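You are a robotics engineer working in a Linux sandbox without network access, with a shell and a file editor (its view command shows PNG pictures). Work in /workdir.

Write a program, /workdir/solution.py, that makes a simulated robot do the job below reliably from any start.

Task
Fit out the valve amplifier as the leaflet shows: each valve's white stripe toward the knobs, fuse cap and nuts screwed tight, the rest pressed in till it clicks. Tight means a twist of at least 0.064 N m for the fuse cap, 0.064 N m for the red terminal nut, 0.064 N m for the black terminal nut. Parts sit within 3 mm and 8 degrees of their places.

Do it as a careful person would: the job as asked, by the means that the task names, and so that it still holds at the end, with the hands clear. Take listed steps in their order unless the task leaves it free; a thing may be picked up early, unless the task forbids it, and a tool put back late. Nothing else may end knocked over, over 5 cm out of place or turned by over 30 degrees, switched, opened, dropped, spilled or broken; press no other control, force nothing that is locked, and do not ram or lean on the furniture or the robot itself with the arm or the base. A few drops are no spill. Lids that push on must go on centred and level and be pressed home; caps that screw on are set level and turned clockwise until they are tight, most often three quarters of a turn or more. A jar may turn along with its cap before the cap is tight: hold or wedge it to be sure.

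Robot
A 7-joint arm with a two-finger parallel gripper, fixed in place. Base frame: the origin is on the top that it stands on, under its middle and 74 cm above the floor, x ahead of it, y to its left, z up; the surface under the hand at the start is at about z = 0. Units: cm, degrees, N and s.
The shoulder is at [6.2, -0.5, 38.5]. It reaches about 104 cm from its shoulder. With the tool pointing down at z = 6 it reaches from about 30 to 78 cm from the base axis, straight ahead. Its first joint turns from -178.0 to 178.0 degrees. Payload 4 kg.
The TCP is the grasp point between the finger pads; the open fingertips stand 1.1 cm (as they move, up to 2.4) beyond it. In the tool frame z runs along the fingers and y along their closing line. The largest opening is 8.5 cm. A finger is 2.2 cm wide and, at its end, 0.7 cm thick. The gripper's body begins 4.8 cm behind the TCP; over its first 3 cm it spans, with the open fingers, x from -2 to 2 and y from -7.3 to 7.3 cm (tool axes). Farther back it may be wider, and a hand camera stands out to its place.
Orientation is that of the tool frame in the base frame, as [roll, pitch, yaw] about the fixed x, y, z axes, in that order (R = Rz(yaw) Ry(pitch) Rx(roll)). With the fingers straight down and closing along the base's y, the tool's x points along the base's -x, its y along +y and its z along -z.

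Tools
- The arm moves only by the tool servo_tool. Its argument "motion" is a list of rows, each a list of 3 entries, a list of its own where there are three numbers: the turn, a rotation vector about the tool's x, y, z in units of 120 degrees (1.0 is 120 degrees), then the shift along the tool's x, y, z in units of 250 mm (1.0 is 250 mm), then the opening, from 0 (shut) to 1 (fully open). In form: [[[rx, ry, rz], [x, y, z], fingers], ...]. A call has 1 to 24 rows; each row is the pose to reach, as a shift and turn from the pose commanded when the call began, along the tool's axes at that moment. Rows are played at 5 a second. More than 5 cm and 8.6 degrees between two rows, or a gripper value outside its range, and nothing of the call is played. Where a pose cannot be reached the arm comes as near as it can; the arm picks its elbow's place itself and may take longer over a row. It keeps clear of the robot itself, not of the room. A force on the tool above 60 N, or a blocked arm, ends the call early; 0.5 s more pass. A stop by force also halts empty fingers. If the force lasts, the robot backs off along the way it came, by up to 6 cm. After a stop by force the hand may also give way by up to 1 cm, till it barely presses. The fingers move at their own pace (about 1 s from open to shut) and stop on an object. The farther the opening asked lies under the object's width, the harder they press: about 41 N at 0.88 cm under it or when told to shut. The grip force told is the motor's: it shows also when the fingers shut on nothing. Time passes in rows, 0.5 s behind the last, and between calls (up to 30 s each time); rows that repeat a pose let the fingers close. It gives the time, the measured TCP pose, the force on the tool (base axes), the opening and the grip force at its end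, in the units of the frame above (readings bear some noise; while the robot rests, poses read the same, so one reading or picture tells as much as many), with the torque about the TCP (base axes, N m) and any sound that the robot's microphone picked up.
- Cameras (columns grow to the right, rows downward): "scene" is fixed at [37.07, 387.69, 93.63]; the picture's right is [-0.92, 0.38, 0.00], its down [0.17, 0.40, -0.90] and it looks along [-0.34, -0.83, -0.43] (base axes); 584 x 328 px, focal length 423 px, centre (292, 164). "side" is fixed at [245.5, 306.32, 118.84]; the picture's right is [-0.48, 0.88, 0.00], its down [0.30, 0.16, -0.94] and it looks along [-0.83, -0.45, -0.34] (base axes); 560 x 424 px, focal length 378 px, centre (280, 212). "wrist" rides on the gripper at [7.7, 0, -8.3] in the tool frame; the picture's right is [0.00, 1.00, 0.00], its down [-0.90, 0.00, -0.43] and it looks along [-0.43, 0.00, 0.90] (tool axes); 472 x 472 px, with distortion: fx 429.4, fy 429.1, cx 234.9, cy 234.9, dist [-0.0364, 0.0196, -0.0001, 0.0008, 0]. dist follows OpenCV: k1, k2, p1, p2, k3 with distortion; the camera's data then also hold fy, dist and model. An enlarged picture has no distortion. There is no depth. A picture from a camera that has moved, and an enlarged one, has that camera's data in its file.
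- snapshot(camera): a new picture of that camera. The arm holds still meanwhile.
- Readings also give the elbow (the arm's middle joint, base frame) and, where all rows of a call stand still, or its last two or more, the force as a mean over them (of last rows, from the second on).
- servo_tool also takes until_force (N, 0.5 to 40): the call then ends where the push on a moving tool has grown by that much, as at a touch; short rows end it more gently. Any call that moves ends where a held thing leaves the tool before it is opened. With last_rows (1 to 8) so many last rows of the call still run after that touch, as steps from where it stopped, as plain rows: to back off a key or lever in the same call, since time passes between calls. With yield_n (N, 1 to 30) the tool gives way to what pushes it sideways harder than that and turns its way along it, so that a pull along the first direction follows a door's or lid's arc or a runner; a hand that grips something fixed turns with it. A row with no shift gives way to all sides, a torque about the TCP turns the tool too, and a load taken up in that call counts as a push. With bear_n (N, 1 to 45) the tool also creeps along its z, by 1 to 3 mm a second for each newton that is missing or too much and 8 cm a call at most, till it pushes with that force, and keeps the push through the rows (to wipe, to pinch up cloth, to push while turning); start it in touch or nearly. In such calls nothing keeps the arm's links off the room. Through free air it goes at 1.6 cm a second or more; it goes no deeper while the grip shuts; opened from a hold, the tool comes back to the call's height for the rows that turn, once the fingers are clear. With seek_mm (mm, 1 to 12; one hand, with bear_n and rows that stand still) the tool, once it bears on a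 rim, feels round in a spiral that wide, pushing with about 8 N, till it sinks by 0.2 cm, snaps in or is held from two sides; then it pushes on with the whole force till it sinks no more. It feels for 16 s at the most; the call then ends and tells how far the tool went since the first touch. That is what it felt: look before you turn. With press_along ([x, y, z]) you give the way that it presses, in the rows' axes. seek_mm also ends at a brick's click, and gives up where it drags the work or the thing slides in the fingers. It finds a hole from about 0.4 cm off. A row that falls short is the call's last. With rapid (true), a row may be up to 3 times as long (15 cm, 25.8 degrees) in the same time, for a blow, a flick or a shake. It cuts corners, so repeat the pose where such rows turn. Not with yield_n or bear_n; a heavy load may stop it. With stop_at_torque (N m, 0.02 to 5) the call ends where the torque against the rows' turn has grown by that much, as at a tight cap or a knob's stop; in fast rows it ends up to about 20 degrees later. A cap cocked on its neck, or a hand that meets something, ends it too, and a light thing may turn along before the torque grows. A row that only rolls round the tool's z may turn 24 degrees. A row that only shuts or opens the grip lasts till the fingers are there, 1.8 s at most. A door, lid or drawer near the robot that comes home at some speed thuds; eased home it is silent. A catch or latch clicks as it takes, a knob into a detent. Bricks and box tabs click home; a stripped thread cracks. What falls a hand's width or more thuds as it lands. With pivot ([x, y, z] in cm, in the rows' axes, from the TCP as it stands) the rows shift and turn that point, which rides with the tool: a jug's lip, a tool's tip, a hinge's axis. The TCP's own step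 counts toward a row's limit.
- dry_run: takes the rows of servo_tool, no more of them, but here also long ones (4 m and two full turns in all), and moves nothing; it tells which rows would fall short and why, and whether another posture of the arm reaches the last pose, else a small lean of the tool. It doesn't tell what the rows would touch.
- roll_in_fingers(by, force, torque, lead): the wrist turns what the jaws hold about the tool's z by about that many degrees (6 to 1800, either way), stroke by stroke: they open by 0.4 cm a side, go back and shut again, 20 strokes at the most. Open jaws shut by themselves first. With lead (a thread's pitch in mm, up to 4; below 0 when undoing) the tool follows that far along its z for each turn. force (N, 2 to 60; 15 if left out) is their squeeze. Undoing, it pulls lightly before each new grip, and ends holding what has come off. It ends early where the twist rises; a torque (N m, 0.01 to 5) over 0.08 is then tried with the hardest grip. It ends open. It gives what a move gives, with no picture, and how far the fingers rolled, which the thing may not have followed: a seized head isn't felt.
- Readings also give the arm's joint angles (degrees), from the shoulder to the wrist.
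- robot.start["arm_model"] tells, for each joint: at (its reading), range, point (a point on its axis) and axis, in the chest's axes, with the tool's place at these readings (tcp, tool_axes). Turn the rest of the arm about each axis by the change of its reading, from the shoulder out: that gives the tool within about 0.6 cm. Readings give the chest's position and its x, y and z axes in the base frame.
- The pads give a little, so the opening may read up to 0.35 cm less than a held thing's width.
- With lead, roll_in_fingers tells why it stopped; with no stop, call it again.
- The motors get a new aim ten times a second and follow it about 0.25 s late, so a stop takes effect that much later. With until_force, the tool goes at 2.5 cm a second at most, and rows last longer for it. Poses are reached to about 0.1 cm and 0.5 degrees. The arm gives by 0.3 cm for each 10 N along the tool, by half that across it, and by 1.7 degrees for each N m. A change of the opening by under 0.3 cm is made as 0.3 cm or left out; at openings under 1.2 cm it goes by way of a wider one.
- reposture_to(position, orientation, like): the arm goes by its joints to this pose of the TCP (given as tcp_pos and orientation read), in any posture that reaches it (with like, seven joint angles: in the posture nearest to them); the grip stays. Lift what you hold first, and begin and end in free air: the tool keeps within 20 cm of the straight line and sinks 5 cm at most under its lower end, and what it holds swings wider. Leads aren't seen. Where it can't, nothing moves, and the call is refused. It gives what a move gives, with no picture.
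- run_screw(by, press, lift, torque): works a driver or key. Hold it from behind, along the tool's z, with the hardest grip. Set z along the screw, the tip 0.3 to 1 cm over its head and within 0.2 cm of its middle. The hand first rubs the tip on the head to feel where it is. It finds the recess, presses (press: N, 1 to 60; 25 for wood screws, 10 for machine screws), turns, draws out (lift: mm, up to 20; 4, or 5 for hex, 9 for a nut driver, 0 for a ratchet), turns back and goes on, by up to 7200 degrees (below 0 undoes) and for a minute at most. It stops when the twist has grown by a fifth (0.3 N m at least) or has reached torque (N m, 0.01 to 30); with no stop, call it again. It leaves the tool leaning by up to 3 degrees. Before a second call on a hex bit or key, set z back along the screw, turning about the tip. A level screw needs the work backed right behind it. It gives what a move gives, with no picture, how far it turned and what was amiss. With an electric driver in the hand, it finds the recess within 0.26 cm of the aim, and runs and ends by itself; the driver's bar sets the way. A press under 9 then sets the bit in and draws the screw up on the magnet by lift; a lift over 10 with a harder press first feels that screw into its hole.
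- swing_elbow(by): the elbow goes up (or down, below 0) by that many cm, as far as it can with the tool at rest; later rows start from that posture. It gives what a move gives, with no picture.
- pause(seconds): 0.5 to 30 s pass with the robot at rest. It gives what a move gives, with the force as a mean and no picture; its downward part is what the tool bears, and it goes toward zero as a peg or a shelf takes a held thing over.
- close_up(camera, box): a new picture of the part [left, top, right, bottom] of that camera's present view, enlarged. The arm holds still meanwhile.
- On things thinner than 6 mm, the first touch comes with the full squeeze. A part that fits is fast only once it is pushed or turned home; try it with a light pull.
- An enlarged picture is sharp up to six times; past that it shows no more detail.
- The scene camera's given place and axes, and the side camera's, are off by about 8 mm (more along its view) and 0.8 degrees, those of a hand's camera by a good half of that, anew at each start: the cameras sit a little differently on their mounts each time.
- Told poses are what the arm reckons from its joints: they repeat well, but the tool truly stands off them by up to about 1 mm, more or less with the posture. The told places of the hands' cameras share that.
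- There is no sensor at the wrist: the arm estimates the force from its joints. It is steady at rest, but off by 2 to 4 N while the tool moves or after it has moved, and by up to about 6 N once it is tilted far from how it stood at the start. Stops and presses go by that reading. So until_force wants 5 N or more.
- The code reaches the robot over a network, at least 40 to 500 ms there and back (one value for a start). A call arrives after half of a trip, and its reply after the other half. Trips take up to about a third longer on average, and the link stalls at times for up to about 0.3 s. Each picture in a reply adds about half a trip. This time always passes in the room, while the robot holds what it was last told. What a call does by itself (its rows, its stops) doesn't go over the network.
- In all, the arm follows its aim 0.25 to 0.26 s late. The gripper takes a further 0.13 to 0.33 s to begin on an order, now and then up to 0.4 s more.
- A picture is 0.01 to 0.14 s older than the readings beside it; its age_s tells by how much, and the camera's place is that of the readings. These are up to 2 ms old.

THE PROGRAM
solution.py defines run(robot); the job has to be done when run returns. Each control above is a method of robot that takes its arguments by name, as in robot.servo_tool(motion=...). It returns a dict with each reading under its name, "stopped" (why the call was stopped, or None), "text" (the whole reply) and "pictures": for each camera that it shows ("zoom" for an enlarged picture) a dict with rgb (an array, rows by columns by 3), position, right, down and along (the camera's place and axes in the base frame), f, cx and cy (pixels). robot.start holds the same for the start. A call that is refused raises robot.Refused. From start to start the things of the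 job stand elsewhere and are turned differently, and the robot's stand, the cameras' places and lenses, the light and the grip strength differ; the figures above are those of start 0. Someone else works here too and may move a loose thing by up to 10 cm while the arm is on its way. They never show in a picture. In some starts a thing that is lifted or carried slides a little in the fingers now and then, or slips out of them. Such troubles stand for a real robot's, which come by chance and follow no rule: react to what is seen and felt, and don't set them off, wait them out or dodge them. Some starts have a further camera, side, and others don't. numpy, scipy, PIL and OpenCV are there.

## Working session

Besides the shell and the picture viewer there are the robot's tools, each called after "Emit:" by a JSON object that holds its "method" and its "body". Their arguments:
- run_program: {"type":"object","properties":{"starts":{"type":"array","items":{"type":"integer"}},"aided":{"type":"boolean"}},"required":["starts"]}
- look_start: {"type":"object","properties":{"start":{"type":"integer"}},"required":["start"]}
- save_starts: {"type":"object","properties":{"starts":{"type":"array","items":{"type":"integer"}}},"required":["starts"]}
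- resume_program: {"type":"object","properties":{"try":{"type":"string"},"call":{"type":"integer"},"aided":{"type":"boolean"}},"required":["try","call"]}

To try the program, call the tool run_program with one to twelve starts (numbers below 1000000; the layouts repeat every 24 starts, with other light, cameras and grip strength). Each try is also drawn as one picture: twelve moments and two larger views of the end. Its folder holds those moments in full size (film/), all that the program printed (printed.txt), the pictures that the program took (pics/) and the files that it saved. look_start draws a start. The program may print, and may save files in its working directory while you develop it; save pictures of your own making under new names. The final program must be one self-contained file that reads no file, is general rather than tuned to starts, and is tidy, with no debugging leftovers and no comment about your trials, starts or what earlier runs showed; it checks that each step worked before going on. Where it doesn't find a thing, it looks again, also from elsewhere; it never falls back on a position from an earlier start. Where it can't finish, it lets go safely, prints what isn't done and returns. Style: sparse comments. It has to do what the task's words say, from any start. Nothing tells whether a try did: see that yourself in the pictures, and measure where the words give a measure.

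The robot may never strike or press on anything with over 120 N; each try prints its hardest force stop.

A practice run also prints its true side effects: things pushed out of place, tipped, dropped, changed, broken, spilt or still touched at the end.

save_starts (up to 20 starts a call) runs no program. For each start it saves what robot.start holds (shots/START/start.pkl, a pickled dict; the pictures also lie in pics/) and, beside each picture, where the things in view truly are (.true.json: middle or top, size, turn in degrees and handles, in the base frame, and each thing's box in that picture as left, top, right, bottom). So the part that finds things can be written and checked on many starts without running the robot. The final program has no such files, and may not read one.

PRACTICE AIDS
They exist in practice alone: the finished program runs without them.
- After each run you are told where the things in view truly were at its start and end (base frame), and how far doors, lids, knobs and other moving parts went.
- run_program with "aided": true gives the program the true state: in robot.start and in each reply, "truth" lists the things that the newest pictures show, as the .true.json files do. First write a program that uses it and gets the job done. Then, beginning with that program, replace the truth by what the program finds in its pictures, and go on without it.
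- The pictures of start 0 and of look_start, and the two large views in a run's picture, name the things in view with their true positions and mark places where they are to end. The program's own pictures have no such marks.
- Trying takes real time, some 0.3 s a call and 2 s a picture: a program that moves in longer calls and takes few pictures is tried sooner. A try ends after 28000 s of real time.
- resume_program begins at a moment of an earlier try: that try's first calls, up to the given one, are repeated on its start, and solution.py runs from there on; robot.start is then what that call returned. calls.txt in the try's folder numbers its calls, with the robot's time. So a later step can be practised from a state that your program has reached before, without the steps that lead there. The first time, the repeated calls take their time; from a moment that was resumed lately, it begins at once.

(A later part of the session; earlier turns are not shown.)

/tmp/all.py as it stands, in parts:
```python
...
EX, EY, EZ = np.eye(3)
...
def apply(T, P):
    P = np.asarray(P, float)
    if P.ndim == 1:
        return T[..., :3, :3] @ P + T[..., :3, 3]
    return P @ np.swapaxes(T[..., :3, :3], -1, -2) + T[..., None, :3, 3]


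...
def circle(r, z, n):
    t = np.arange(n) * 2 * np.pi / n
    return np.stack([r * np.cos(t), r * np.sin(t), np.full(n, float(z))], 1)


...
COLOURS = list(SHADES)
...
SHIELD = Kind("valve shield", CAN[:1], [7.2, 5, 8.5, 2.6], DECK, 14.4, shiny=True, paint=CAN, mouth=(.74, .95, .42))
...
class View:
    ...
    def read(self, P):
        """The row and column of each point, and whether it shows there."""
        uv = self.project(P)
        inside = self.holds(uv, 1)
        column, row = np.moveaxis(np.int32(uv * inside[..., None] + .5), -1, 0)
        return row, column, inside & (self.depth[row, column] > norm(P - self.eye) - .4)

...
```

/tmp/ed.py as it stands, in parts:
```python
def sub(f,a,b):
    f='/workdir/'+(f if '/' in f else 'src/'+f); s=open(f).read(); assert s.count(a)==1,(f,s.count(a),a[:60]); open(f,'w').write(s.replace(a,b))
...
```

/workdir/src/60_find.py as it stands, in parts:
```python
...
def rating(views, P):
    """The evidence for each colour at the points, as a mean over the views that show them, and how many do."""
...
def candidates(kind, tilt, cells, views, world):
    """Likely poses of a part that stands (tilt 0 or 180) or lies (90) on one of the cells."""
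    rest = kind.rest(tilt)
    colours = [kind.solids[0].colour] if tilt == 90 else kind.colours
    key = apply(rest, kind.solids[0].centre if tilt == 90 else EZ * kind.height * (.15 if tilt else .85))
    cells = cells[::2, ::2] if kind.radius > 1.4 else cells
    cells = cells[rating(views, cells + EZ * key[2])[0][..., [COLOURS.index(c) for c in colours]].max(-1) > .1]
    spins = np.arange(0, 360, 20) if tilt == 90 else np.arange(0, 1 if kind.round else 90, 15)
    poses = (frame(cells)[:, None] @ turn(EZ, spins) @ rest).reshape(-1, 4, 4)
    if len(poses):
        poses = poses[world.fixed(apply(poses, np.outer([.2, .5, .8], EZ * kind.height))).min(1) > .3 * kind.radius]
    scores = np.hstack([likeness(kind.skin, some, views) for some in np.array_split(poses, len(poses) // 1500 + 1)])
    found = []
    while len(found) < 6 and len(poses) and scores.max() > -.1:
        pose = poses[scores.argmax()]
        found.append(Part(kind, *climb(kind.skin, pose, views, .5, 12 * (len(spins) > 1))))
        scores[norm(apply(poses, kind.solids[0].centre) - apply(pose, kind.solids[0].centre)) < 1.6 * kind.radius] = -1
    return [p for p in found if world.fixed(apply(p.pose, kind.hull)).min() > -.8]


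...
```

```bash
cd /workdir; cat src/65_plan.py src/70_handle.py
```

```text
# ---------------------------------------------------------------- choosing a grip

Hold = namedtuple("Hold", "cost tool width")
Stance = namedtuple("Stance", "cost tool opening rise posture")
Plan = namedtuple("Plan", "cost hold taking leaving goal")
CLEAR = 13.5
# Ways to come down: how much wider than the part, how far to one side of it, and a cost.
GAPES = [(2.2, 0, 0), (1.2, 0, .4), (.6, 0, 1.5), (2.2, .75, 3), (2.2, -.75, 3)]


@cache
def holds(kind):
    """The grips on a part, as the tool's pose in its frame; they lean about the closing line."""
    if kind.height > 4:
        depths, asides = {1.5: 0, .9: .6, .45: 2, .1: 7, -.3: 14}, {0: 0}
        leans = np.array([0, 10, 20, 30, 45, 60, 70, 80, 90, 105, 120, 135, 150])
    else:
        depths, asides = {.65: 0, .4: .5, .15: 1.2, 0: 4, -.15: 6}, {0: 0, .2: .4, .4: .8, .6: 1.2, 1: 16}
        leans = np.array([0, 10, 18, 24, 30, 37, 45, 60, 75, 90, 120, 135, 150])
    across = [(1.5 * k + .3 * (lean < 0), frame(EZ * height, rot(EZ, spin) @ rot(EY, 180 + lean)), kind.width(height, spin))
              for (k, height), lean, spin in product(enumerate(kind.holds), {*leans, *-leans}, (0,) if kind.round else (0, 90))]
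    # A grip from end to end serves to bring a lying part into the open.
    endwise = [(12, frame(EZ * kind.height / 2, rot(EX, a)), kind.height) for a in (90, -90) if kind.round and kind.height < 7]
    found = []
    for (cost, middle, width), depth, aside in product(across + endwise, depths, {*asides, *(-a for a in asides)}):
        tool = middle @ frame((aside, 0, depth - tip(width)))
        P, margins = hand_balls(round(width, 1))
        if depth + kind.radius / 2 > .25 and (Body(kind.solids).distance(apply(tool, P)) > 2 * margins - .3).all():
            found.append(Hold(cost + depths[depth] + asides[abs(aside)], tool, width))
    return found


def crowding(world, tools, opening, rises, part, skip):
    """Grows as the hand, on its way down to each of the tool poses, comes near things; infinite where it touches."""
    P, margins = hand_balls(round(opening, 1))
    W = apply(raised(tools[:, None], np.array(rises)), P)
    spare = world.distance(W, 1.3, skip) - margins
    cost = pinch(spare, .7).sum(2).max(1) / 6
    cost += 1.5 * np.maximum(.25 - world.clutter.distance(W[:, 0]), 0).sum(1)
    if part:
        spare = np.minimum(spare, part.distance(W, 1.3) - margins)
    return np.where(spare.min((1, 2)) > 0, cost, np.inf)


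def hold_tools(part, hold, ease):
    """The tool's pose at each spin of the hold about the part's axis, and a cost for leaning by more than ease."""
    tools = part.pose @ turn(EZ, part.kind.spins) @ hold.tool
    lean, roll = angle(tools[:, :3, 2], -EZ), 90 - angle(tools[:, :3, 1], EZ)
    corners = tools[:, 2, 3] + tools[:, 2, 2] * tip(hold.width) - np.abs(tools[:, 2, :2]) @ [1.1, hold.width / 2]
    return tools, np.where((lean < 92) & (np.abs(roll) < 40) & (corners > .1), (lean / ease) ** 2 + (roll / 18) ** 2, np.inf)


def stances(drive, part, hold, ease, skip):
    """The best way to come down on the part with the hold, for each of its spins."""
    world, arm = drive.world, drive.arm
    middles, leaning = hold_tools(part, hold, ease)
    tools, costs, openings = middles.copy(), np.full(len(middles), np.inf), np.zeros(len(middles))
    closed = {}
    for wider, aside, extra in GAPES if part is skip else GAPES[:3]:
        shifted, opening = middles @ frame(aside * EY), min(hold.width + wider, OPEN)
        k = np.nonzero(leaning + extra < costs)[0]
        if len(k) and aside not in closed:
            closed[aside] = leaning.copy()
            closed[aside][k] += crowding(world, shifted[k], hold.width, [0], None, skip)
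        if len(k) and len(k := k[closed[aside][k] + extra < costs[k]]):
            cost = closed[aside][k] + extra + crowding(world, shifted[k], opening, [0, 1.5, 3.5, 6, 9], part, skip)
            k, cost = k[cost < costs[k]], cost[cost < costs[k]]
            tools[k], costs[k], openings[k] = shifted[k], cost, opening
    found = [Stance(np.inf, *[None] * 4)] * len(tools)
    left = np.nonzero(costs < np.inf)[0]
    k, q = arm.postures(tools[left]) if len(left) else (left, None)
    if len(k):
        k, total = left[k], costs[left[k]] + arm.strain(q)
        lowest = apply(tools[k], hand_balls(round(hold.width, 1))[0])[..., 2].min(1)
        lowest = np.minimum(lowest, apply(part.pose, part.kind.hull)[:, 2].min())
        rise = max(CLEAR, part.kind.entry + 2.5) - lowest
        good, spare = True, drive.arm_room(q)
        for share, extra in ((.2, np.inf), (.45, 6), (.7, 3), (1, 0)):
            q, fine = arm.follow(q, raised(tools[k], share * rise))
            spare = np.minimum(spare, drive.arm_room(q))
            good &= fine & (spare > 0)
            cost = np.where(good & (lowest + share * rise > apply(part.pose, part.kind.hull)[:, 2].max() * (share < 1)),
                            total + extra + 4 * pinch(spare, 4) + drive.effort(q) / 4, np.inf)
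            for n in np.nonzero(cost < np.inf)[0]:
                if cost[n] < found[k[n]].cost:
                    found[k[n]] = Stance(cost[n], tools[k[n]], openings[k[n]], share * rise[n], q[n])
    return found


def plan(drive, part, goals, limit=np.inf):
    """The cheapest grip that takes the part to one of the goals, if it costs less than limit."""
    kind, best, takings = part.kind, None, {}
    fitting = any(goal.seat for goal in goals)
    ease = 22 if fitting else 50
    options = [hold._replace(cost=hold.cost + drive.whim * drive.dice.random()) for hold in holds(kind)]
    options = [(hold.cost + hold_tools(part, hold, 50)[1].min(), hold) for hold in options]
    options = [(cost + hold_tools(goal, hold, ease)[1].min(), hold, goal) for cost, hold in options if cost < limit for goal in goals]
    for least, hold, goal in sorted(options, key=lambda option: option[0]):
        if least + (2 if best else 0) >= limit:
            break
        if id(hold) not in takings:
            takings[id(hold)] = stances(drive, part, hold, 50, part)
        taking = takings[id(hold)]
        if hold.cost + min(s.cost for s in taking) >= limit:
            continue
        leaving = stances(drive, goal, hold, ease, part)
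        first, second = (np.array([s.cost for s in ends]) for ends in (taking, leaving))
        if fitting and kind.thread:
            second += sum(np.roll(second == np.inf, k) * (3, 1, .3)[abs(k) - 1] for k in (-3, -2, -1, 1, 2, 3))
        costs = hold.cost + first[:, None] + second
        if fitting and kind.keyed:
            # The glass has flats, and the jaws hold it best on those.
            costs = np.where(np.eye(len(costs)), costs + .7 * (kind.spins % 36 != 0), np.inf)
        a, b = np.unravel_index(costs.argmin(), costs.shape)
        if costs[a, b] < limit:
            limit, best = costs[a, b], Plan(costs[a, b], hold, taking[a], leaving[b], goal)
    return best


def replan(drive, goals):
    """The cheapest way to one of the goals for the part that is held, as it now sits in the fingers."""
    part = drive.held
    hold = Hold(0, inv(part.grasp), part.width)
    plans = [Plan(stance.cost, hold, None, stance, goal) for goal in goals
             for stance in stances(drive, goal, hold, 22 if goal.seat else 50, None)[:1 if goal.seat and part.kind.keyed else None]]
    best = min(plans, key=lambda way: way.cost, default=None)
    return best if best and best.cost < np.inf else None


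def open_spots(world, skip):
    """Other places on the bench with much room round them, at an easy reach and well inside its edge."""
    grid = lattice(np.arange(-52, 36, 2), np.arange(-26, 32, 2)).reshape(-1, 3)
    cells = apply(world.amp.pose, grid) * [1, 1, 0]
    room = np.minimum(world.distance(cells + EZ, 9, skip, floor=False), world.clutter.distance(cells + EZ) + 1)
    worth = room + world.distance(cells + 12 * EZ, 20, skip, floor=False) / 4 - ((norm(cells - 6 * EX) - 45) / 12) ** 2
    worth += np.minimum(grid[:, 1] + 16, 0) / 5
    if skip and skip.tilt < 45:
        room[norm((cells - skip.middle)[:, :2]) < 8] = 0
    spots = []
    for k in np.argsort(-worth):
        if len(spots) < 4 and room[k] > 4 and all(norm(cells[k] - spot) > 15 for spot in spots):
            spots.append(cells[k])
    return spots


def lying_at(world, part, spots, count=2):
    """The best ways for the part to lie at each of the spots: with its top toward where the hand has room to lean."""
    ways, found = slanted(55, np.arange(0, 360, 30)), []
    for spot in spots:
        room = world.distance(spot + ways[:, None] * np.arange(8, 33, 4)[:, None], 12, part, floor=False).min(1)
        room -= np.abs(norm((spot + 30 * ways - 6 * EX)[:, :2]) - 55) / 10
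        found += [Part(part.kind, frame(spot) @ turn(EZ, heading(way)) @ part.kind.rest(90))
                  for way in ways[np.argsort(-room)[:count]]]
    return found


def detour(drive, part, tries=0):
    """A way to set the part down in the open: upright, unless it is much easier to lay it."""
    spots = open_spots(drive.world, part)
    way = plan(drive, part, [Part(part.kind, frame(spot)) for spot in spots])
    if part.tilt > 45:
        way = plan(drive, part, lying_at(drive.world, part, spots), way.cost - 7 * (1 + tries) if way else np.inf) or way
        way = way or plan(drive, part, lying_at(drive.world, part, spots, 8))
    return way
# ---------------------------------------------------------------- handling

SQUEEZE = 1.2


def lower(drive, T, force=10, step=1.):
    """Comes down to T and tells how far short of it a touch stopped the hand."""
    drive.line(T, step, until_force=force)
    return drive.tool[2, 3] - T[2, 3]


def approach(drive, stance, opening):
    drive.gape(opening)
    drive.travel([stance.posture])
    if drive.asked != opening:
        drive.grip(opening)


def centred(grasp, kind):
    """A part's pose in the tool's frame once the jaws have closed on it."""
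    endwise = abs(grasp[1, 2]) > .8
    axis = unit(grasp[:3, 2] * ([0, 1, 0] if endwise else [1, 0, 1]))
    R = Rotation.align_vectors([axis], [grasp[:3, 2]])[0].as_matrix() @ grasp[:3, :3]
    if not kind.round:
        R = R @ rot(EZ, wrap(4 * heading(R[1])) / 4)
    middle = EZ * (kind.height / 2 if endwise else kind.holds[0])
    return frame(apply(grasp, middle) * [1, 0, 1], R) @ frame(-middle)


def check_place(drive, part):
    """Refines the pose of a part that lies just under the hand."""
    before, view = part.pose, drive.picture(part.middle, part.kind.height + 5)
    if hidden(part.middle[None], view.eye, [body for body in drive.world.bodies() if body is not part])[0]:
        return
    rate(drive.world, [view])
    share = refit(drive.world, part, [view], .2, .03, .01)
    if share < .25 or share < .6 and likeness(part.kind.skin, part.pose[None], [view])[0] < -.2:
        part.pose = before
        raise Trouble(f"the {part.kind.name} has moved")


def held_picture(drive):
    part = drive.held
    part.pose = drive.tool @ part.grasp
    return drive.picture(part.middle, part.kind.height + 5)


def take(drive, part, way):
    """Comes down on the part and grips it."""
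    kind, stance, before = part.kind, way.taking, part.pose
    approach(drive, stance, stance.opening)
    fingers = apply(stance.tool, hand_balls(round(stance.opening, 1))[0])
    gap = min(apply(part.pose, kind.hull)[:, 2].max() + .8 - fingers[:, 2].min(), stance.rise)
    if lower(drive, raised(stance.tool, gap)) > .5:
        raise Trouble("something is in the way")
    if not part.seat:
        check_place(drive, part)
    tool = part.pose @ inv(before) @ stance.tool
    drive.settle(raised(tool, gap))
    if lower(drive, tool) > .4:
        raise Trouble("something is in the way")
    drive.settle(tool)
    drive.grip(max(way.hold.width - SQUEEZE, 0))
    if not max(way.hold.width - .5, .3) < drive.opening < way.hold.width + .25:
        part.seat = None
        drive.world.vain.append(part.middle)
        raise Trouble(f"the grip on the {kind.name} failed")
    part.grasp, part.width, drive.held = centred(inv(drive.tool) @ part.pose, kind), way.hold.width, part
    drive.world.parts.remove(part)
    part.imprint = Imprint(part, held_picture(drive))


def has_slid(drive):
    """Sees how the part sits in the fingers, and tells whether that has changed much."""
    part, view = drive.held, held_picture(drive)
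    before, part.pose = part.pose, part.imprint.find(part.pose, view)
    part.grasp = inv(drive.tool) @ part.pose
    return norm((part.pose - before)[:3, 3]) > .3 or angle(part.pose[:3, 2], before[:3, 2]) > 3


def carry(drive, way, height):
    """Brings what is held to that height over its goal. Gives the way, which is a new one if the part slid."""
    drive.line(raised(drive.tool, way.taking.rise if way.taking else 0))
    for _ in range(4):
        drive.travel([way.leaving.posture])
        if lower(drive, raised(way.leaving.tool, min(height, way.leaving.rise))) > .5:
            raise Trouble("something is in the way")
        if not has_slid(drive):
            return way
        drive.rise(CLEAR)
        if not (way := replan(drive, [way.goal])):
            break
    raise Trouble("the part slid in the fingers")


def target(drive, way):
    """The tool's pose, nearest to the planned one, that puts the held part exactly at its goal."""
    kind = drive.held.kind
    spins = [0] if kind.keyed and way.goal.seat else np.arange(0, 360, .5) if kind.round else kind.spins
    tools = way.goal.pose @ turn(EZ, spins) @ inv(drive.held.grasp)
    return tools[(tools[:, :3, :3] * way.leaving.tool[:3, :3]).sum((1, 2)).argmax()]


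def let_go(drive, opening):
    part, drive.held = drive.held, None
    part.pose, part.score = drive.tool @ part.grasp, 2
    if part.seat:
        part.pose = drive.world.amp.pose @ frame((*part.seat, max(part.pose[2, 3], part.kind.home)))
    drive.world.parts.append(part)
    drive.grip(opening)


def set_down(drive, way):
    way = carry(drive, way, 3)
    tool = target(drive, way)
    drive.settle(raised(tool, 1))
    if lower(drive, raised(tool, -1.5), 6, .4) > 2.2:
        raise Trouble("it didn't come to rest on the bench")
    let_go(drive, way.leaving.opening)
    drive.line(raised(drive.tool, way.leaving.rise))


def down_by(drive, depth):
    return raised(drive.tool, -depth)


def feel_in(drive, goal, home, slack):
    """Brings the part down into its seat, to about slack over home, which is the tool's pose with the part fitted.

    Gives home anew, as the part may have slid meanwhile.
    """
    kind, part = goal.kind, drive.held

    def is_in(spare):
        return "snap" in drive.heard or drive.tool[2, 3] - home[2, 3] < slack + spare

    drive.settle(raised(home, kind.entry - kind.home + .5))
    lower(drive, raised(home, -.1), 7, .5)
    if not is_in(0):
        before = part.grasp
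        has_slid(drive)
        home = raised(home, (home @ before - home @ part.grasp)[2, 3])
    if not is_in(0):
        drive.rows([drive.tool] * 3, bear_n=10, seek_mm=5, press_along=(-drive.tool[2, :3]).tolist())
    if not is_in(.2):
        raise Trouble(f"the {kind.name} doesn't go in")
    part.seat = goal.seat
    return home


def press(drive, hardest=False):
    """Presses down, harder step by step, till it clicks or the hand slips, and takes the load off again.

    Tells whether it clicked or, if that is to count, bore the hardest push.
    """
    for _ in range(14):
        before, load = drive.tool[2, 3], drive.force[2]
        if "snap" in drive.heard or load > 46:
            break
        drive.rows(between(drive.tool, down_by(drive, .2), 4) + [down_by(drive, .2)])
        note_press(drive)
        if drive.held and load > 12 and before - drive.tool[2, 3] > .08:
            break
    borne = hardest and drive.force[2] > 44
    if drive.force[2] > 8:
        drive.line(down_by(drive, (4 - drive.force[2]) / 36))
    return "snap" in drive.heard or borne


def push_home(drive, part):
    """Presses on the top of a part in its seat, with the lowest edge of the fingertips over its axis.

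    The part is fast if its top is then as low as it should be, and it has clicked or borne the hardest push.
    """
    kind, opening, options = part.kind, 2.6 * (part.kind is SHIELD), []
    part.pose = drive.world.amp.pose @ frame((*part.seat, kind.home))
    for lean, spin in product((0, 9, -9, 18, -18, 27, -27, 36, -36), (0,) if kind.round else (0, 90)):
        if all(stance.cost > (lean / 15) ** 2 + 2 for stance in options):
            top = frame(EZ * (kind.height + .6), rot(EZ, spin) @ rot(EY, 180 + lean))
            options += stances(drive, part, Hold(0, top @ frame((1.1 * np.sign(lean), 0, -tip(opening))), opening), 15, None)
    stance = min(options, key=lambda option: option.cost)
    if stance.cost == np.inf:
        return
    approach(drive, stance, opening)
    drive.heard, pushed = "", False
    if lower(drive, raised(stance.tool, .3), 8, .5) < .2:
        drive.settle(raised(stance.tool, .3))
        lower(drive, raised(stance.tool, -.7), 6, .1)
        pushed = press(drive, hardest=True)
    excess = drive.tool[2, 3] - stance.tool[2, 3] + .6
    note_push(drive, part, pushed, excess)
    part.fast, part.pose = pushed and excess < .3, raised(part.pose, max(excess, 0))
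    drive.settle(raised(stance.tool, stance.rise))


def free_turn(drive, axis, opening, drop):
    """How far the hand can turn about the upright axis, clockwise and the other way."""
    reach, turns = [], np.arange(4, 89, 4)
    for way in (-1, 1):
        tools = axis @ turn(EZ, way * turns) @ inv(axis) @ drive.tool
        clear = np.min([crowding(drive.world, raised(tools, -drop), w, [0, drop], None, None) < np.inf
                        for w in (drive.held.width, opening)], 0)
        q, done = drive.q[None], 0
        for degrees, tool, free in zip(turns, tools, clear):
            q, good = drive.arm.follow(q, raised(tool, -drop / 2))
            if not (free and good[0] and drive.arm_room(q)[0] > 0):
                break
            done = degrees
        reach.append(done)
    return reach


def arc(drive, axis, degrees, drop=0.):
    count = int(abs(degrees) / 8.2) + 1
    share = np.r_[np.arange(1, count + 1), count] / count
    return raised(axis @ turn(EZ, degrees * share) @ inv(axis) @ drive.tool, -drop * share)


def screw_on(drive, goal, home):
    """Sets the part on its thread and turns it clockwise till several strokes in a row meet a stop at once."""
    part, (length, pitch) = drive.held, goal.kind.thread
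    axis = frame((home @ part.grasp)[:3, 3])
    forward, back = free_turn(drive, axis, part.width + .7, drive.tool[2, 3] - home[2, 3])
    if (stroke := forward + back) < 24:
        raise Trouble("no room to turn")
    drive.rows(arc(drive, axis, back))
    start = axis @ turn(EZ, back) @ inv(axis) @ home
    if not part.seat:
        start = feel_in(drive, goal, start, length + .12)
    height, posture, stalls = drive.tool[2, 3] - start[2, 3], drive.q, 0
    for _ in range(4500 // stroke):
        drop = np.clip(height, 0, pitch * stroke / 360)
        drive.grip(part.width - SQUEEZE)
        begun, height = drive.tool, height - drop
        stopped = drive.rows(arc(drive, axis, -stroke, drop + .1), stop_at_torque=.13)
        turned = norm(rotvec(begun[:3, :3].T @ drive.tool[:3, :3]))
        stalls = stalls + 1 if stopped and turned < 15 else 0
        note_turn(drive, stroke * (_ + 1), stopped, turned, height)
        if stopped:
            # Once the part is tight, the fingers slip on it.
            drive.rows(arc(drive, axis, turned - stroke, drive.tool[2, 3] - begun[2, 3] + drop + .1))
        drive.grip(part.width + .7)
        if stalls >= 4 and height < .05:
            drive.rows(arc(drive, axis, forward))
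            return True
        drive.rows(arc(drive, axis, stroke))
        drive.line(raised(start, height))
        if np.abs(drive.q - posture).max() > 20:
            break
    drive.rows(arc(drive, axis, -back))
    return False


def shows(drive, part):
    """Whether the part shows where it should be, from here or else from above."""
    for again in (False, True):
        if again:
            drive.aim(part.middle, 20, *from_above(25))
        if refit(drive.world, Part(part.kind, part.pose), [drive.picture(part.middle, 9)], .2, .1, .01) > .5:
            return True
    return False


def make_fast(drive, part):
    """Sees to a part that has been left in its seat. If it won't stay there, it counts as loose again."""
    if part.kind is FUSE:
        part.fast = shows(drive, part)
    elif not part.fast:
        push_home(drive, part)
    note_fit(drive, part, part.fast)
    if not part.fast:
        part.seat = None
        drive.world.tumbled.add(part.kind)
        raise Trouble(f"the {part.kind.name} isn't fast")


def fit(drive, way):
    """Puts what is held into its seat, unless it is there, and makes it fast."""
    world, part, kind = drive.world, drive.held, drive.held.kind
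    if part.seat:
        home = down_by(drive, part.pose[2, 3] - way.goal.pose[2, 3])
    else:
        way = carry(drive, way, kind.entry - kind.home + 2)
        home = sight_amplifier(drive) @ inv(world.amp.pose) @ target(drive, way)
    drive.heard = ""
    if kind.thread:
        if not screw_on(drive, way.goal, home):
            raise Trouble(f"the {kind.name} isn't tight")
        part.fast = True
    else:
        home = feel_in(drive, way.goal, home, 1 if kind is FUSE else .35)
        # Pressing a short part could let the fingers slip down onto the deck.
        clicked = "snap" in drive.heard or kind.height > 4 and press(drive)
        part.fast = clicked and drive.tool[2, 3] - home[2, 3] < .25
        note_home(drive, clicked, home)
    let_go(drive, min(way.leaving.opening, part.width + (.7 if kind.thread else 1.2)))
    drive.line(raised(drive.tool, way.leaving.rise))
    part.pose = way.goal.pose
    make_fast(drive, part)
```

```bash
cd /workdir; cat src/80_job.py; cat dev/dbg.py dev/off.py dev/ed.py dev/ev.sh dev/sec.sh dev/drop.py
```

```text
# ---------------------------------------------------------------- the job

def get_to_know(drive):
    world = drive.world
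    drive.line(raised(drive.tool, max(0, 40 - drive.tool[2, 3])))
    amp, view = find_amplifier(drive)
    world.furnish(amp)
    views = [view]
    calibrate(drive, views)
    world.furnish(world.amp.pose)
    bench = survey(drive) + survey(drive, 45)
    for reach in (.6, .3):
        fit_mount(drive, views + bench, reach)
    world.furnish(world.amp.pose)
    views = views[:3] + bench
    world.wood = wood_shade(views, world)
    for view in views:
        view.shut_out([STAND, world.amp])
        view.weigh(world.wood)
    find_fixtures(world, views)
    rate(world, views)
    find_holder(world, views)
    rescan(world, views, np.zeros(3), 200)
    world.explored, world.bare = True, world.clutter.gap > .8


def look_everywhere(drive):
    world, views = drive.world, survey(drive) + survey(drive, 45)
    rate(world, views)
    find_holder(world, views)
    rescan(world, views, np.zeros(3), 200)


def look_round(drive, place):
    drive.aim(place * [1, 1, 0], 40, *from_above())
    rescan(drive.world, [drive.picture()], place, 16)


def find_fallen(drive):
    """Looks for a part that has slipped out: where that happened, and everywhere if it isn't there."""
    world = drive.world
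    (kind, place), world.fallen = world.fallen, None
    before = [p for p in world.parts if p.kind is kind]
    with suppress(Trouble):
        look_round(drive, place)
    if kind is FUSE:
        expect_fuse(world)
    if sum(p.kind is kind for p in world.parts) <= len(before):
        look_everywhere(drive)
    for part in world.parts:
        part.score += part.kind is kind and all(norm(part.middle - p.middle) > 2 for p in before)


def fetch(drive, kind):
    """A loose part of that kind, measured closely. Looks round where it was and then everywhere, if need be."""
    world, vain, surveys = drive.world, list(drive.world.vain), 0

    def misses(part, radius):
        return sum(norm(part.middle - place) < radius for place in vain)

    def promise(part):
        return part.score + 2 * (part.kind is kind) + .5 * bool(misses(part, 14)) - 3 * misses(part, 2.5)

    for _ in range(16):
        guess = max((p for p in world.parts if not p.seat and misses(p, 2.5) < 2 + surveys
                     and (p.kind is kind or p.kind is LOOKALIKES.get(kind) and not p.checked)), key=promise, default=None)
        if not guess:
            if surveys == 2:
                break
            if surveys:
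                world.tumbled.add(kind)
            look_everywhere(drive)
            surveys += 1
        elif not (part := examine(drive, guess, kind)):
            vain.append(guess.middle)
            look_round(drive, guess.middle)
        elif part.kind is kind:
            return part
    raise Missing(f"no {kind.name} is in sight")


def make_room(drive, part):
    """Puts one of the part's neighbours aside."""
    gaps = {p: part.distance(apply(p.pose, p.kind.hull), 9).min() for p in drive.world.parts if p is not part and not p.seat}
    for guess in sorted(gaps, key=gaps.get)[:3]:
        if gaps[guess] < 7 and (other := examine(drive, guess, guess.kind)) and (way := detour(drive, other)):
            take(drive, other, way)
            return set_down(drive, way)
    raise Trouble(f"no way to grip the {part.kind.name}")


def advance(drive, kind, place, tries):
    """Takes a part to its seat, or nearer to it."""
    world = drive.world
    part = next((p for p in world.parts if p.kind is kind and p.seat == place), None) or fetch(drive, kind)
    if part.seat and not kind.thread:
        return make_fast(drive, part)
    seat = Part(kind, world.amp.pose @ frame((*place, kind.home)))
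    seat.seat = place

    def direct(limit):
        return plan(drive, part, [seat], limit + 4 * tries) if part.keyed or not kind.keyed else None

    limit = np.inf if part.seat or kind is FUSE else 20 if part.tilt < 45 else 7
    way = direct(limit) or detour(drive, part, tries) or direct(np.inf)
    if not way:
        return make_room(drive, part)
    take(drive, part, way)
    (fit if way.goal is seat else set_down)(drive, way)


def recover(drive):
    """Gets the hand empty and into free air."""
    world, part = drive.world, drive.held
    if part and not part.seat:
        with suppress(Trouble):
            drive.rise(CLEAR)
            has_slid(drive)
            spots = open_spots(world, None)
            upright = [Part(part.kind, frame(spot)) for spot in spots]
            if way := replan(drive, upright) or replan(drive, lying_at(world, part, spots)):
                set_down(drive, way)
        if drive.held:
            with suppress(Trouble):
                lower(drive, down_by(drive, drive.lowest() + .5), 6)
    with suppress(Trouble):
        if drive.held:
            let_go(drive, min(part.width + .8, OPEN))
        elif drive.opening > drive.asked + .2:
            drive.grip(min(drive.opening + 1.2, OPEN))
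        drive.rise(CLEAR + 2)


def steps_left(world):
    return [(kind, place) for kind, place in STEPS if not any(p.kind is kind and p.seat == place and p.fast for p in world.parts)]


def work(drive):
    tries = 0
    while (steps := steps_left(drive.world)) and tries < 12:
        try:
            if drive.world.fallen:
                find_fallen(drive)
            advance(drive, *steps[0], tries)
        except Missing:
            raise
        except Trouble as trouble:
            note_trouble(drive, trouble)
            drive.whim += 1
            if drive.whim > 1:
                drive.world.tumbled.add(steps[0][0])
            recover(drive)
            if isinstance(trouble, Shifted):
                follow_amplifier(drive)
        tries += 1
        if steps_left(drive.world) != steps:
            tries, drive.whim, drive.world.vain = 0, 0, []


def run(robot):
    drive = Driver(robot, World())
    try:
        get_to_know(drive)
        work(drive)
    except Trouble as trouble:
        print(f"Stopped: {trouble}.")
    recover(drive)
    with suppress(Trouble):
        drive.rise(CLEAR + 12)
        if drive.world.explored:
            drive.aim(drive.world.at(0, -3, DECK), 46, *from_above())
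    if steps := steps_left(drive.world):
        print("Not done:", ", ".join(kind.name for kind, _ in steps))
import pickle as _pk, time as _tm, traceback as _tb
np.set_printoptions(precision=2,suppress=True,linewidth=200)
_S=dict(shots=[],t0=_tm.time(),log=None,drive=None,calls=0,truth=[],depth=0)
def L(*a):
    if _S['log'] is None: _S['log']=open('log.txt','w')
    print('[%d c%d p%d]'%(_tm.time()-_S['t0'],_S['calls'],len(_S['shots'])),*[round(float(x),2) if isinstance(x,(float,np.floating)) else x for x in a],file=_S['log'],flush=True)
class _R:
    def __init__(s,r): s.r=r; s.Refused=r.Refused; s.start=r.start
    def __getattr__(s,n):
        f=getattr(s.r,n)
        def g(**k):
            try: r=f(**k)
            except s.Refused as e: 
                d=_S['drive']
                if n!='reposture_to': L('REFUSED',n,str(e)[:200])
                elif np.abs(d.q-k['like']).max()<15:
                    T=d.arm.forward(np.array([k['like']]))[0][0]; D=inv(d.tool)@T
                    t=s.r.dry_run(motion=[[(rotvec(D[:3,:3])/120).tolist(),(D[:3,3]/25).tolist(),min(1,d.asked/OPEN)]])['text']
                    L('REFUSED',d.q.round(),np.round(k['like']),d.tool[:3,3].round(),np.round(k['position']),T[:3,2],t[:30].replace('\n',' '),str(e)[:200])
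                raise
            _S['calls']+=1; d=_S['drive']
            if n=='close_up':
                p=dict(r['pictures']['zoom']); p['rgb']=cv2.imencode('.jpg',p['rgb'],[1,97])[1]
                _S['shots'].append(dict(pic=p,told=d.told,tool=d.tool,opening=d.opening,q=d.q,truth=r.get('truth'),held=d.held and (d.held.kind.name,d.held.grasp),parts=[(q.kind.name,q.pose,q.seat) for q in d.world.parts],call=_S['calls']))
                _S['truth']=r.get('truth') or []
            else:
                ex=[l[:150] for l in r['text'].split('\n') if l.split(':')[0] not in('time_s','tcp_pos','orientation','contact_force','ft_torque','opening','grip_force','joint angles','elbow','chest position','chest axes') and not l.startswith(('joints allow','mean','stops so far','hardest press'))]
                hp=[l for l in r['text'].split('\n') if 'hardest' in l]
                if hp!=_S.get('hp') and hp: _S['hp']=hp; L('  HP',*[h[:120] for h in hp])
                if n=='dry_run': L('   dry_run',r['text'][:80])
                elif ex or (set(k)-{'motion','position','orientation','like'} and r['stopped']): L('    ',n,{a:b for a,b in k.items() if a in('until_force','bear_n')},r['tcp_pos'],'F',r['contact_force'],'w',r['opening'],*ex)
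            return r
        return g
def _tr(part):
    T=[t for t in _S['truth'] if t['name']==part.kind.name]
    if T:
        t=min(T,key=lambda t:norm(part.middle-t['centre'])); return 'err',part.middle-t['centre'],'tilt',round(part.tilt,1),t['tilt'],'yaw',round(heading(part.pose[:3,0]),1),t['yaw']
    return (part.middle,round(part.tilt,1))
def _wrap(name,after):
    f=globals()[name]
    def g(*a,**k):
        r=f(*a,**k); after(r,*a,**k); return r
    globals()[name]=g
def _pl(p,*a,**k):
    if p: L(' plan %.1f'%p.cost,'goal',p.goal.pose[:3,3],round(p.goal.tilt),'hold',p.hold.tool[:3,3],'lean %d/%d'%(angle(p.taking.tool[:3,2],-EZ),angle(p.leaving.tool[:3,2],-EZ)),'open',p.taking.opening-p.hold.width,p.leaving.opening-p.hold.width)
_wrap('plan',_pl)
_wrap('examine',lambda r,d,g,k:L('EXAMINE',k.name,g.middle,*(('score',r.score,*_tr(r),r.keyed) if r else ['NONE'])))
_wrap('refit',lambda r,w,p,v,s,l,t:L('   refit',p.kind.name,s,'share',r,*_tr(p)))
_wrap('stripe_angle',lambda r,p,v:L('   stripe',r and np.array(r)))
_wrap('take',lambda r,d,p,pl:L(' took w',d.opening,pl.hold.width))
_wrap('sight_amplifier',lambda r,d:L('  amp shift',apply(r@inv(d.world.amp.pose),d.held.middle*[1,1,0])-d.held.middle*[1,1,0]))
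_wrap('feel_in',lambda r,d,k,h,s:L('  felt in',d.tool[:3,3]-h[:3,3],'F',d.force,d.heard))
_wrap('replan',lambda r,d,g:L(' replan',r and r.cost))
_wrap('free_turn',lambda r,*a:L('  free turn',np.array(r)))
_wrap('get_to_know',lambda r,d:L('KNOWN',d.mount,d.offsets,[round((s.centre-s.extent)[k],1) for k,s in enumerate(d.world.walls.solids[:2])],[(p.kind.name,p.middle.round().tolist(),round(p.tilt),round(float(p.score),2)) for p in d.world.parts]))
def note_slip(x,best,still):
    p=_S['drive'].held; L('  inhand SLID' if best>max(still+.06,.15+.1*norm(x)) else '  inhand',x*[1,15,1],best,still,len(p.imprint.points),*_tr(p))
def note_mouth(p,d,u): L('  mouth',p.kind.name,np.array(d),u)
def note_turn(d,t,s,a,h): L('   turned',t,d.tool[2,3],s and round(a),'h',h)
def note_press(d): L('   press',d.held and d.held.kind.name,d.tool[2,3],d.force[2],d.heard)
def note_push(d,p,pushed,e): L('  PUSHED',p.kind.name,pushed,d.heard,'excess',e)
def note_home(d,c,h): L('  athome',d.held.kind.name,c,d.tool[2,3]-h[2,3])
def note_fit(d,p,done):
    d.picture(p.middle,p.kind.height+6); g=Part(p.kind,d.world.amp.pose@frame((*p.seat,p.kind.home))); L('FITTED',p.kind.name,done,'dz',p.pose[2,3]-g.pose[2,3],*_tr(g))
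def note_trouble(d,t): L('TROUBLE',str(t)[:200])
import os as _os,glob as _gl,io as _io,zlib as _zl
class _P(_pk.Pickler):
    def persistent_id(s,o):
        if isinstance(o,Kind): return ('K',o.name)
        if isinstance(o,_R): return ('R',)
        if type(o) in (Part,Body,World,Clutter,Round,Block,Arm,View,Driver,Imprint) : return None
        if isinstance(o,type) and o.__name__ in globals() and globals()[o.__name__] is o: return ('T',o.__name__)
class _U(_pk.Unpickler):
    def persistent_load(s,p): return [k for k in KINDS if k.name==p[1]][0] if p[0]=='K' else _S['R'] if p[0]=='R' else globals()[p[1]]
class _Late(BaseException): pass
_adv=advance
def advance(d,kind,place,tries):
    if _tm.time()-_S['t0']>globals().get('LIMIT',9000): raise _Late()
    b=_io.BytesIO(); _P(b).dump(d); open('ck%04d'%_S['calls'],'wb').write(_zl.compress(b.getvalue(),1)); L('STEP',kind.name,place)
    return _adv(d,kind,place,tries)
_run=run; _D=Driver.__init__
def _init(s,robot,world):
    if globals().get('RESUME'):
        r,c=RESUME; d=_U(_io.BytesIO(_zl.decompress(open(_gl.glob('/workdir/runs/%s/ck%04d'%(r,c))[0],'rb').read()))).load()
        s.__dict__.update(d.__dict__)
        if not hasattr(s,'offsets'): s.offsets=np.zeros(7); s.told_camera=s.camera; s.camera=s.camera@twist(s.mount); s.first.pose=np.eye(4); s.world.leaflet.solids=LEAFLET
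        s.note(robot.start); _S['calls']=c
        for p in s.world.parts: p.solids=p.kind.solids
        for a,b in World().__dict__.items(): s.world.__dict__.setdefault(a,b)
        globals()['get_to_know']=lambda d:None
    else: _D(s,robot,world)
    _S['drive']=s
Driver.__init__=_init
def run(robot):
    _S['R']=_R(robot)
    try: _run(_S['R'])
    except (Exception,_Late): L(_tb.format_exc()); print(_tb.format_exc()[-60:])
    finally:
        d=_S['drive']; L('END'); _pk.dump(dict(shots=_S['shots'],mount=d.mount,offsets=d.offsets,camera=d.told_camera,amp=d.world.amp and d.world.amp.pose,wood=d.world.wood,leaflet=d.world.leaflet and d.world.leaflet.pose,holder=d.world.holder and d.world.holder.pose,start={k:v for k,v in robot.start.items() if k!='pictures'}),open('data.pkl','wb'))
import glob,pickle,sys,time,os
for f in sorted(glob.glob('/workdir/src/*.py')): exec(compile(open(f).read(),f,'exec'))
np.set_printoptions(precision=2,suppress=True,linewidth=170)
RUN={int(d.split('start')[1]):d for d in glob.glob('/workdir/runs/018_*')+glob.glob('/workdir/runs/019_*')+glob.glob('/workdir/runs/020_*')}
def load(n,cal=True):
    d=pickle.load(open(RUN[n]+'/data.pkl','rb')); m=np.zeros(6)
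    if cal: d['amp'],m=pickle.load(open('/workdir/dev/cal.pkl','rb'))[n]
    d['mount']=m
    T=[]
    for t in d['truth']:
        if not any(u['name']==t['name'] and norm(np.subtract(u['centre'],t['centre']))<1 for u in T): T.append(t)
    d['truth']=T
    return d
def sheet(ims,n,f='/workdir/pics/t.png'):
    ims=[np.ascontiguousarray(np.clip(i,0,255).astype('u1')) for i in ims]
    while len(ims)%n: ims.append(0*ims[0])
    cv2.imwrite(f,np.vstack([np.hstack(ims[i:i+n]) for i in range(0,len(ims),n)])[...,::-1])
K={k.name:k for k in KINDS}
class Run:
    def __init__(s,r):
        s.dir=glob.glob('/workdir/runs/%s*'%r)[0]; s.d=pickle.load(open(s.dir+'/data.pkl','rb')); s.shots=s.d['shots']; x=s.shots[0]; p=x['pic']
        s.d.setdefault('camera',inv(x['tool'])@frame(p['position'],Rotation.from_matrix(np.array([p['right'],p['down'],p['along']]).T).as_matrix()))
        s.arm=Arm(s.d['start'])
    def view(s,k):
        x=s.shots[k]; p=dict(x['pic']); p['rgb']=cv2.imdecode(p['rgb'],1)
        class D: told=x.get('told',x['tool']); q=x['q']; opening=x['opening']; tool=s.arm.corrected(told,q[None],s.d.get('offsets',0))[0]; camera=s.d['camera']@twist(s.d['mount'])
        return View(p,D)
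    def world(s,k):
        d=s.d; w=World(); w.furnish(d['amp']); w.fence(43.3,38.3); w.wood=d['wood']; w.leaflet.pose=d['leaflet']; w.explored=True
        w.holder=None if d['holder'] is None else Body(HOLDER,d['holder'])
        for a,T,seat in s.shots[k]['parts']:
            w.parts.append(Part(K[a],T)); w.parts[-1].seat=seat
        return w
    def drive(s,k):
        class R: start=dict(s.d['start'],pictures=pickle.load(open('/workdir/shots/0/start.pkl','rb'))['pictures'])
        d=Driver(R,s.world(k)); d.q,d.tool,d.opening=s.shots[k]['q'],s.shots[k]['tool'],s.shots[k]['opening']; d.told=s.shots[k].get('told',d.tool); d.told_camera=s.d['camera']; d.adjust(s.d['mount'],s.d.get('offsets',np.zeros(7)),[]); return d
    def show(s,ks,n=4,size=380,over=True,gain=1):
        ims=[]
        for k in ks:
            v=s.view(k); im=np.ascontiguousarray(cv2.resize(np.float32(v.rgb)*gain,(size,size))); x=s.shots[k]
            if over:
                for a,T in [(a,T) for a,T,_ in x['parts']]+([(x['held'][0],x['tool']@x['held'][1])] if x['held'] else []):
                    for p in outline(v,K[a].solids,T,[],.5)[1]: cv2.circle(im,tuple(np.int32(p*size/v.rgb.shape[0])),1,(255,255,0),-1)
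            cv2.putText(im,str(k),(4,16),0,.55,(0,255,0),2); ims.append(im)
        sheet(ims,n)
import io,zlib
def ck(run,call=None):
    f=sorted(glob.glob('/workdir/runs/%s/ck*'%run)); f=f[-1] if call is None else [x for x in f if int(x[-4:])<=call][-1]
    class U(pickle.Unpickler):
        def persistent_load(s,p): return K[p[1]] if p[0]=='K' else None if p[0]=='R' else globals()[p[1]]
    d=U(io.BytesIO(zlib.decompress(open(f,'rb').read()))).load()
    for p in d.world.parts: p.solids=p.kind.solids
    for a,b in World().__dict__.items(): d.world.__dict__.setdefault(a,b)
    return d
def note_slip(*a): note_slip.last=a
def note_mouth(p,d,u): print("  mouth",np.array(d),u)
def sub(f,a,b):
    f='/workdir/'+(f if '/' in f else 'src/'+f); s=open(f).read(); assert s.count(a)==1,(f,s.count(a),a[:60]); open(f,'w').write(s.replace(a,b))
def fn(f,start,end,new):
    f='/workdir/'+(f if '/' in f else 'src/'+f); s=open(f).read(); assert s.count(start)==1,(f,s.count(start),start); i=s.index(start); j=s.index(end,i+len(start)) if end else len(s); open(f,'w').write(s[:i]+new+s[j:])
#!/bin/bash
# usage: dev/ev.sh run start [tail n] [pattern]
grep -E "${4:-DROP|TROUBLE|FITTED|EXAMINE|Error|END|SLID}" /workdir/runs/$1_start$2/log.txt | sed 's/  */ /g; s/^\[[0-9]* c[0-9]* /[/; s/ score [0-9.]*//; s/ yaw.*//; s/EXAMINE/EX/; s/ True dz.*//; s/transformer //; s/terminal //; s/; the commanded.*//; s/stopped in row [0-9]*: //; s/ err \[ *-\?0\.[01]\?[0-9]\? *-\?0\.[01]\?[0-9]\? *-\?0\.[01]\?[0-9]\? *\]//; s/\(\.[0-9]\)[0-9]/\1/g' | tail -${3:-30} | cut -c1-140
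#!/bin/bash
# usage: dev/sec.sh run start from-regex lines [exclude-regex] [width]
sed -e 's/the force on the tool changed by as much as was asked.*/touch/; s/  */ /g; s/stops so far[^N]*N//; s/transformer //; s/terminal //; s/servo_tool //; s/until_force/uf/; s/stopped in row [0-9]*: //' /workdir/runs/$1_start$2/log.txt | sed -n "/$3/,\$p" | grep -v -E "${5:-press |turned |stripe|amp shift}" | head -$4 | sed 's/^\[[0-9]* /[/' | cut -c1-${6:-150}
LIMIT=2300
_rg=np.random.default_rng(int(_tm.time()*1000)%100000); _dropped={}
_pool=[s for s in STEPS if s in (STEPS[0],STEPS[2],STEPS[4],STEPS[5],STEPS[6],STEPS[7],STEPS[8],STEPS[9],STEPS[10],STEPS[11],STEPS[14],STEPS[16])]
if 'POOL' in globals(): _pool=[STEPS[k] for k in POOL]
STEPS[:]=[_pool[k] for k in _rg.permutation(len(_pool))]
if STEPS[4:] and (FUSE,(-14,FRONT)) in STEPS and (CAP,(-14,FRONT)) in STEPS: STEPS.remove([(FUSE,(-14,FRONT)),(CAP,(-14,FRONT))][_rg.integers(2)])
_carry=carry
def carry(drive,way,height):
    k=drive.held.kind
    if _dropped.get(k,0)<1:
        _dropped[k]=1
        drive.line(raised(drive.tool,way.taking.rise))
        stops=drive.route(way.leaving.posture)
        if stops: drive.swing(drive.q+(stops[0]-drive.q)*_rg.random()**2*.9)
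        a=_rg.normal(0,1,3)*[1,1,0]*.6; P=[frame(a*j)@drive.tool for j in (1,2,3,4)]; L('DROP',k.name,apply(inv(drive.world.amp.pose),drive.tool[:3,3]))
        r=drive.call('servo_tool',motion=drive.motion(P,drive.held.width+.8)); drive.note(r); drive.grip(drive.asked)
    return _carry(drive,way,height)
def screw_on(drive,goal,home):
    feel_in(drive,goal,home,goal.kind.thread[0]+.12); return True
```

```bash
cd /workdir; cat dev/tdet.py; cat dev/tplan.py | head -40; ls runs | tail -45 | tr '\n' ' '; du -sh runs; df -h . | tail -1
```

```text
exec(open('/workdir/dev/off.py').read())
TP=pickle.load(open('/workdir/dev/truepose.pkl','rb'))
if os.environ.get('OLD'):
    for k in SHADES: SHADES[k]=SHADES[k][:1]
for r in sys.argv[1:]:
    R=Run(r); n=int(r.split('start')[1])%24; w=R.world(0); w.parts=[]; w.holder=None
    N=next(i for i,s in enumerate(R.shots) if s['parts']); V=[R.view(k) for k in [0,1,2,*range(8,N)]]
    rate(w,V); find_holder(w,V); rescan(w,V,np.zeros(3),200); parts=[p for p in w.parts if p.kind is not FUSE]; o=[]; lo=[]
    for a,T in TP[n]:
        t=Part(K[a],T)
        if a=='fuse': continue
        c=[p for p in parts if p.kind is t.kind and norm(p.middle-t.middle)<1.2 and abs(min(p.tilt,180-p.tilt)-min(t.tilt,180-t.tilt))<15]
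        if c: parts.remove(c[0]); lo.append((round(float(c[0].score),2),a[:9]))
        else: o.append(('MISS',a,t.middle.round().tolist()))
    print(r[4:],sorted(lo)[:1],o,[(p.kind.name,apply(inv(w.amp.pose),p.middle).round().tolist(),round(p.tilt),round(float(p.score),2)) for p in parts],flush=True)
exec(open('/workdir/dev/off.py').read())
TP=pickle.load(open('/workdir/dev/truepose.pkl','rb'))
def mk(n):
    d=load(n); w=World(); w.furnish(d['amp']); w.fence(43.3,38.3); w.explored=True; w.parts=[Part(K[a],T) for a,T in TP[n]]
    for t in d['truth']:
        if t['name']=='valve holder': w.holder=Body(HOLDER,frame([*t['centre'][:2],0],rot(EZ,t['yaw'])))
    class R: start=dict(d['start'],pictures=pickle.load(open('/workdir/shots/0/start.pkl','rb'))['pictures'])
    return Driver(R,w),w
def desc(p): 
    return 'none' if not p else '%.1f h%.1f lean%d/%d o+%.1f'%(p.cost,apply(p.hold.tool,EZ*(tip(p.hold.width)-1))[2],angle(p.taking.tool[:3,2],-EZ),angle(p.leaving.tool[:3,2],-EZ),p.taking.opening-p.hold.width)
if __name__=='__main__':
  for n in map(int,sys.argv[1:]):
    dr,w=mk(n); print('==',n)
    for kind,at in STEPS:
        t0=time.time(); part=[p for p in w.parts if p.kind is kind and not p.seat][0]
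        goal=Part(kind,w.amp.pose@frame((*at,kind.home))); goal.seat=at; o=[]
        for _ in range(3):
            p=plan(dr,part,[goal],7 if part.tilt>45 else 20) if part.tilt<45 or not kind.keyed else None
            if p: o.append('SEAT '+desc(p)); break
            p=detour(dr,part)
            o.append(('via ' if p and p.goal.tilt<45 else 'LAY ')+desc(p))
            if not p: break
            part.pose=p.goal.pose
        part.pose=goal.pose; part.seat=at
        if os.environ.get('V') or not p or max(float(x.split()[1]) for x in o)>12 or not o[-1].startswith('SEAT'): print(' ',kind.name,'%.0fs'%(time.time()-t0),o,flush=True)
030_start48 030_start49 030_start51 030_start53 030_start54 030_start56 031_start51 032_start32 032_start34 032_start36 032_start39 032_start40 032_start41 032_start42 032_start43 032_start72 032_start75 033_start34 034_start34 035_start34 036_start34 036_start41 036_start42 037_start0 038_start39 039_start100 039_start101 039_start102 039_start103 039_start106 039_start109 039_start111 039_start97 039_start98 039_start99 040_start120 040_start128 040_start129 040_start131 040_start132 040_start134 040_start136 040_start137 040_start138 040_start139 6.4G	runs
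/dev/vda        252G  8.0G   74G  10% /
```

```bash
cd /workdir; dev/ev.sh 040 131 22; echo; dev/ev.sh 040 132 12
```

```text
[p67] TROUBLE no free way there
[p70] EX capacitor [ 12.5 -17.7 1.7] tilt 90.0 90
[p72] TROUBLE no free way there
[p75] EX capacitor [ 11.7 -17.4 1.7] tilt 90.0 90
[p77] TROUBLE no free way there
[p80] EX capacitor [ 11.4 -17.4 1.7] tilt 90.0 90
[p82] TROUBLE no free way there
[p85] EX capacitor [ 11.3 -17.4 1.7] tilt 90.0 90
[p87] TROUBLE the capacitor slipped out
[p90] EX capacitor [ 8.6 -13.6 3.1 ] tilt 90.0 90
[p90] TROUBLE no way to grip the capacitor
[p92] EX capacitor [ 8.0 -11.8 1.7 ] tilt 90.0 90
[p92] TROUBLE no way to grip the capacitor
[p94] EX capacitor [ 8.0 -11.8 1.7] tilt 90.0 90
[p94] TROUBLE no way to grip the capacitor
[p96] EX capacitor [ 8.0 -11.8 1.7] tilt 90.0 90
[p96] TROUBLE no way to grip the capacitor
[p98] EX capacitor [ 8.0 -11.8 1.7] tilt 90.0 90
[p98] TROUBLE no way to grip the capacitor
[p100] EX capacitor [ 8.0 -11.8 1.7] tilt 90.0 90
[p100] TROUBLE no way to grip the capacitor
[p100] END

[p48] EX capacitor [34.6 19.1 3.0] tilt 0.0 0
[p53] FITTED capacitor
[p55] EX capacitor [ 13.1 -45.1 1.7] tilt 90.0 90
[p60] EX capacitor [50.2 17.7 2.9] tilt 0.0 0
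[p65] FITTED capacitor
[p67] EX fuse [50.6 1.9 1.6 ] tilt 0.0 0
[p73] FITTED fuse
[p75] EX fuse cap [ 17.5 -34.6 1.1] tilt 0.0 0
[p80] FITTED fuse cap
[p82] EX red nut [ 4.1 -18.3 0.8] tilt 0.0 0
[p84] TROUBLE the red nut slipped out
[p139] END
```

```bash
cd /workdir; export OMP_NUM_THREADS=1 OPENBLAS_NUM_THREADS=1; cp -r src src_040
python3 - <<'E'
exec(open('/workdir/dev/ed.py').read())
sub('60_find.py','''    key = apply(rest, kind.solids[0].centre if tilt == 90 else EZ * kind.height * (.15 if tilt else .85))
    cells = cells[::2, ::2] if kind.radius > 1.4 else cells
    cells = cells[rating(views, cells + EZ * key[2])[0][..., [COLOURS.index(c) for c in colours]].max(-1) > .1]
''','''    keys = [EZ * apply(rest, kind.solids[0].centre if tilt == 90 else EZ * kind.height * (.15 if tilt else .85))[2]]
    keys += list(circle(.8 * kind.radius, kind.height, 3)) if kind is SHIELD and tilt != 90 else []
    cells = cells[::2, ::2] if kind.radius > 1.4 else cells
    cells = cells[np.max([rating(views, cells + key)[0][..., [COLOURS.index(c) for c in colours]] for key in keys], (0, -1)) > .1]
''')
E
(time python3 dev/tdet.py 040_start134 028_start38 032_start39 040_start120 040_start128) > /tmp/a.txt 2>&1 &
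python3 dev/tdet.py 040_start129 040_start131 040_start132 040_start136 040_start137 040_start138 040_start139 > /tmp/b.txt 2>&1; wait; cat /tmp/a.txt /tmp/b.txt
```

```text
start134 [(0.62, 'valve shi')] [] []
start38 [(0.56, 'valve shi')] [] []
start39 [(0.57, 'small val')] [] []
start120 [(0.64, 'small kno')] [] []
start128 [(0.77, 'large val')] [] []

real	1m42.870s
user	1m40.293s
sys	0m1.416s
start129 [(0.56, 'capacitor')] [] []
start131 [(0.66, 'fuse cap')] [] []
start132 [(0.54, 'small kno')] [] []
start136 [(0.4, 'small val')] [] []
start137 [(0.68, 'capacitor')] [] []
start138 [(0.65, 'capacitor')] [] []
start139 [(0.55, 'large val')] [] []
```

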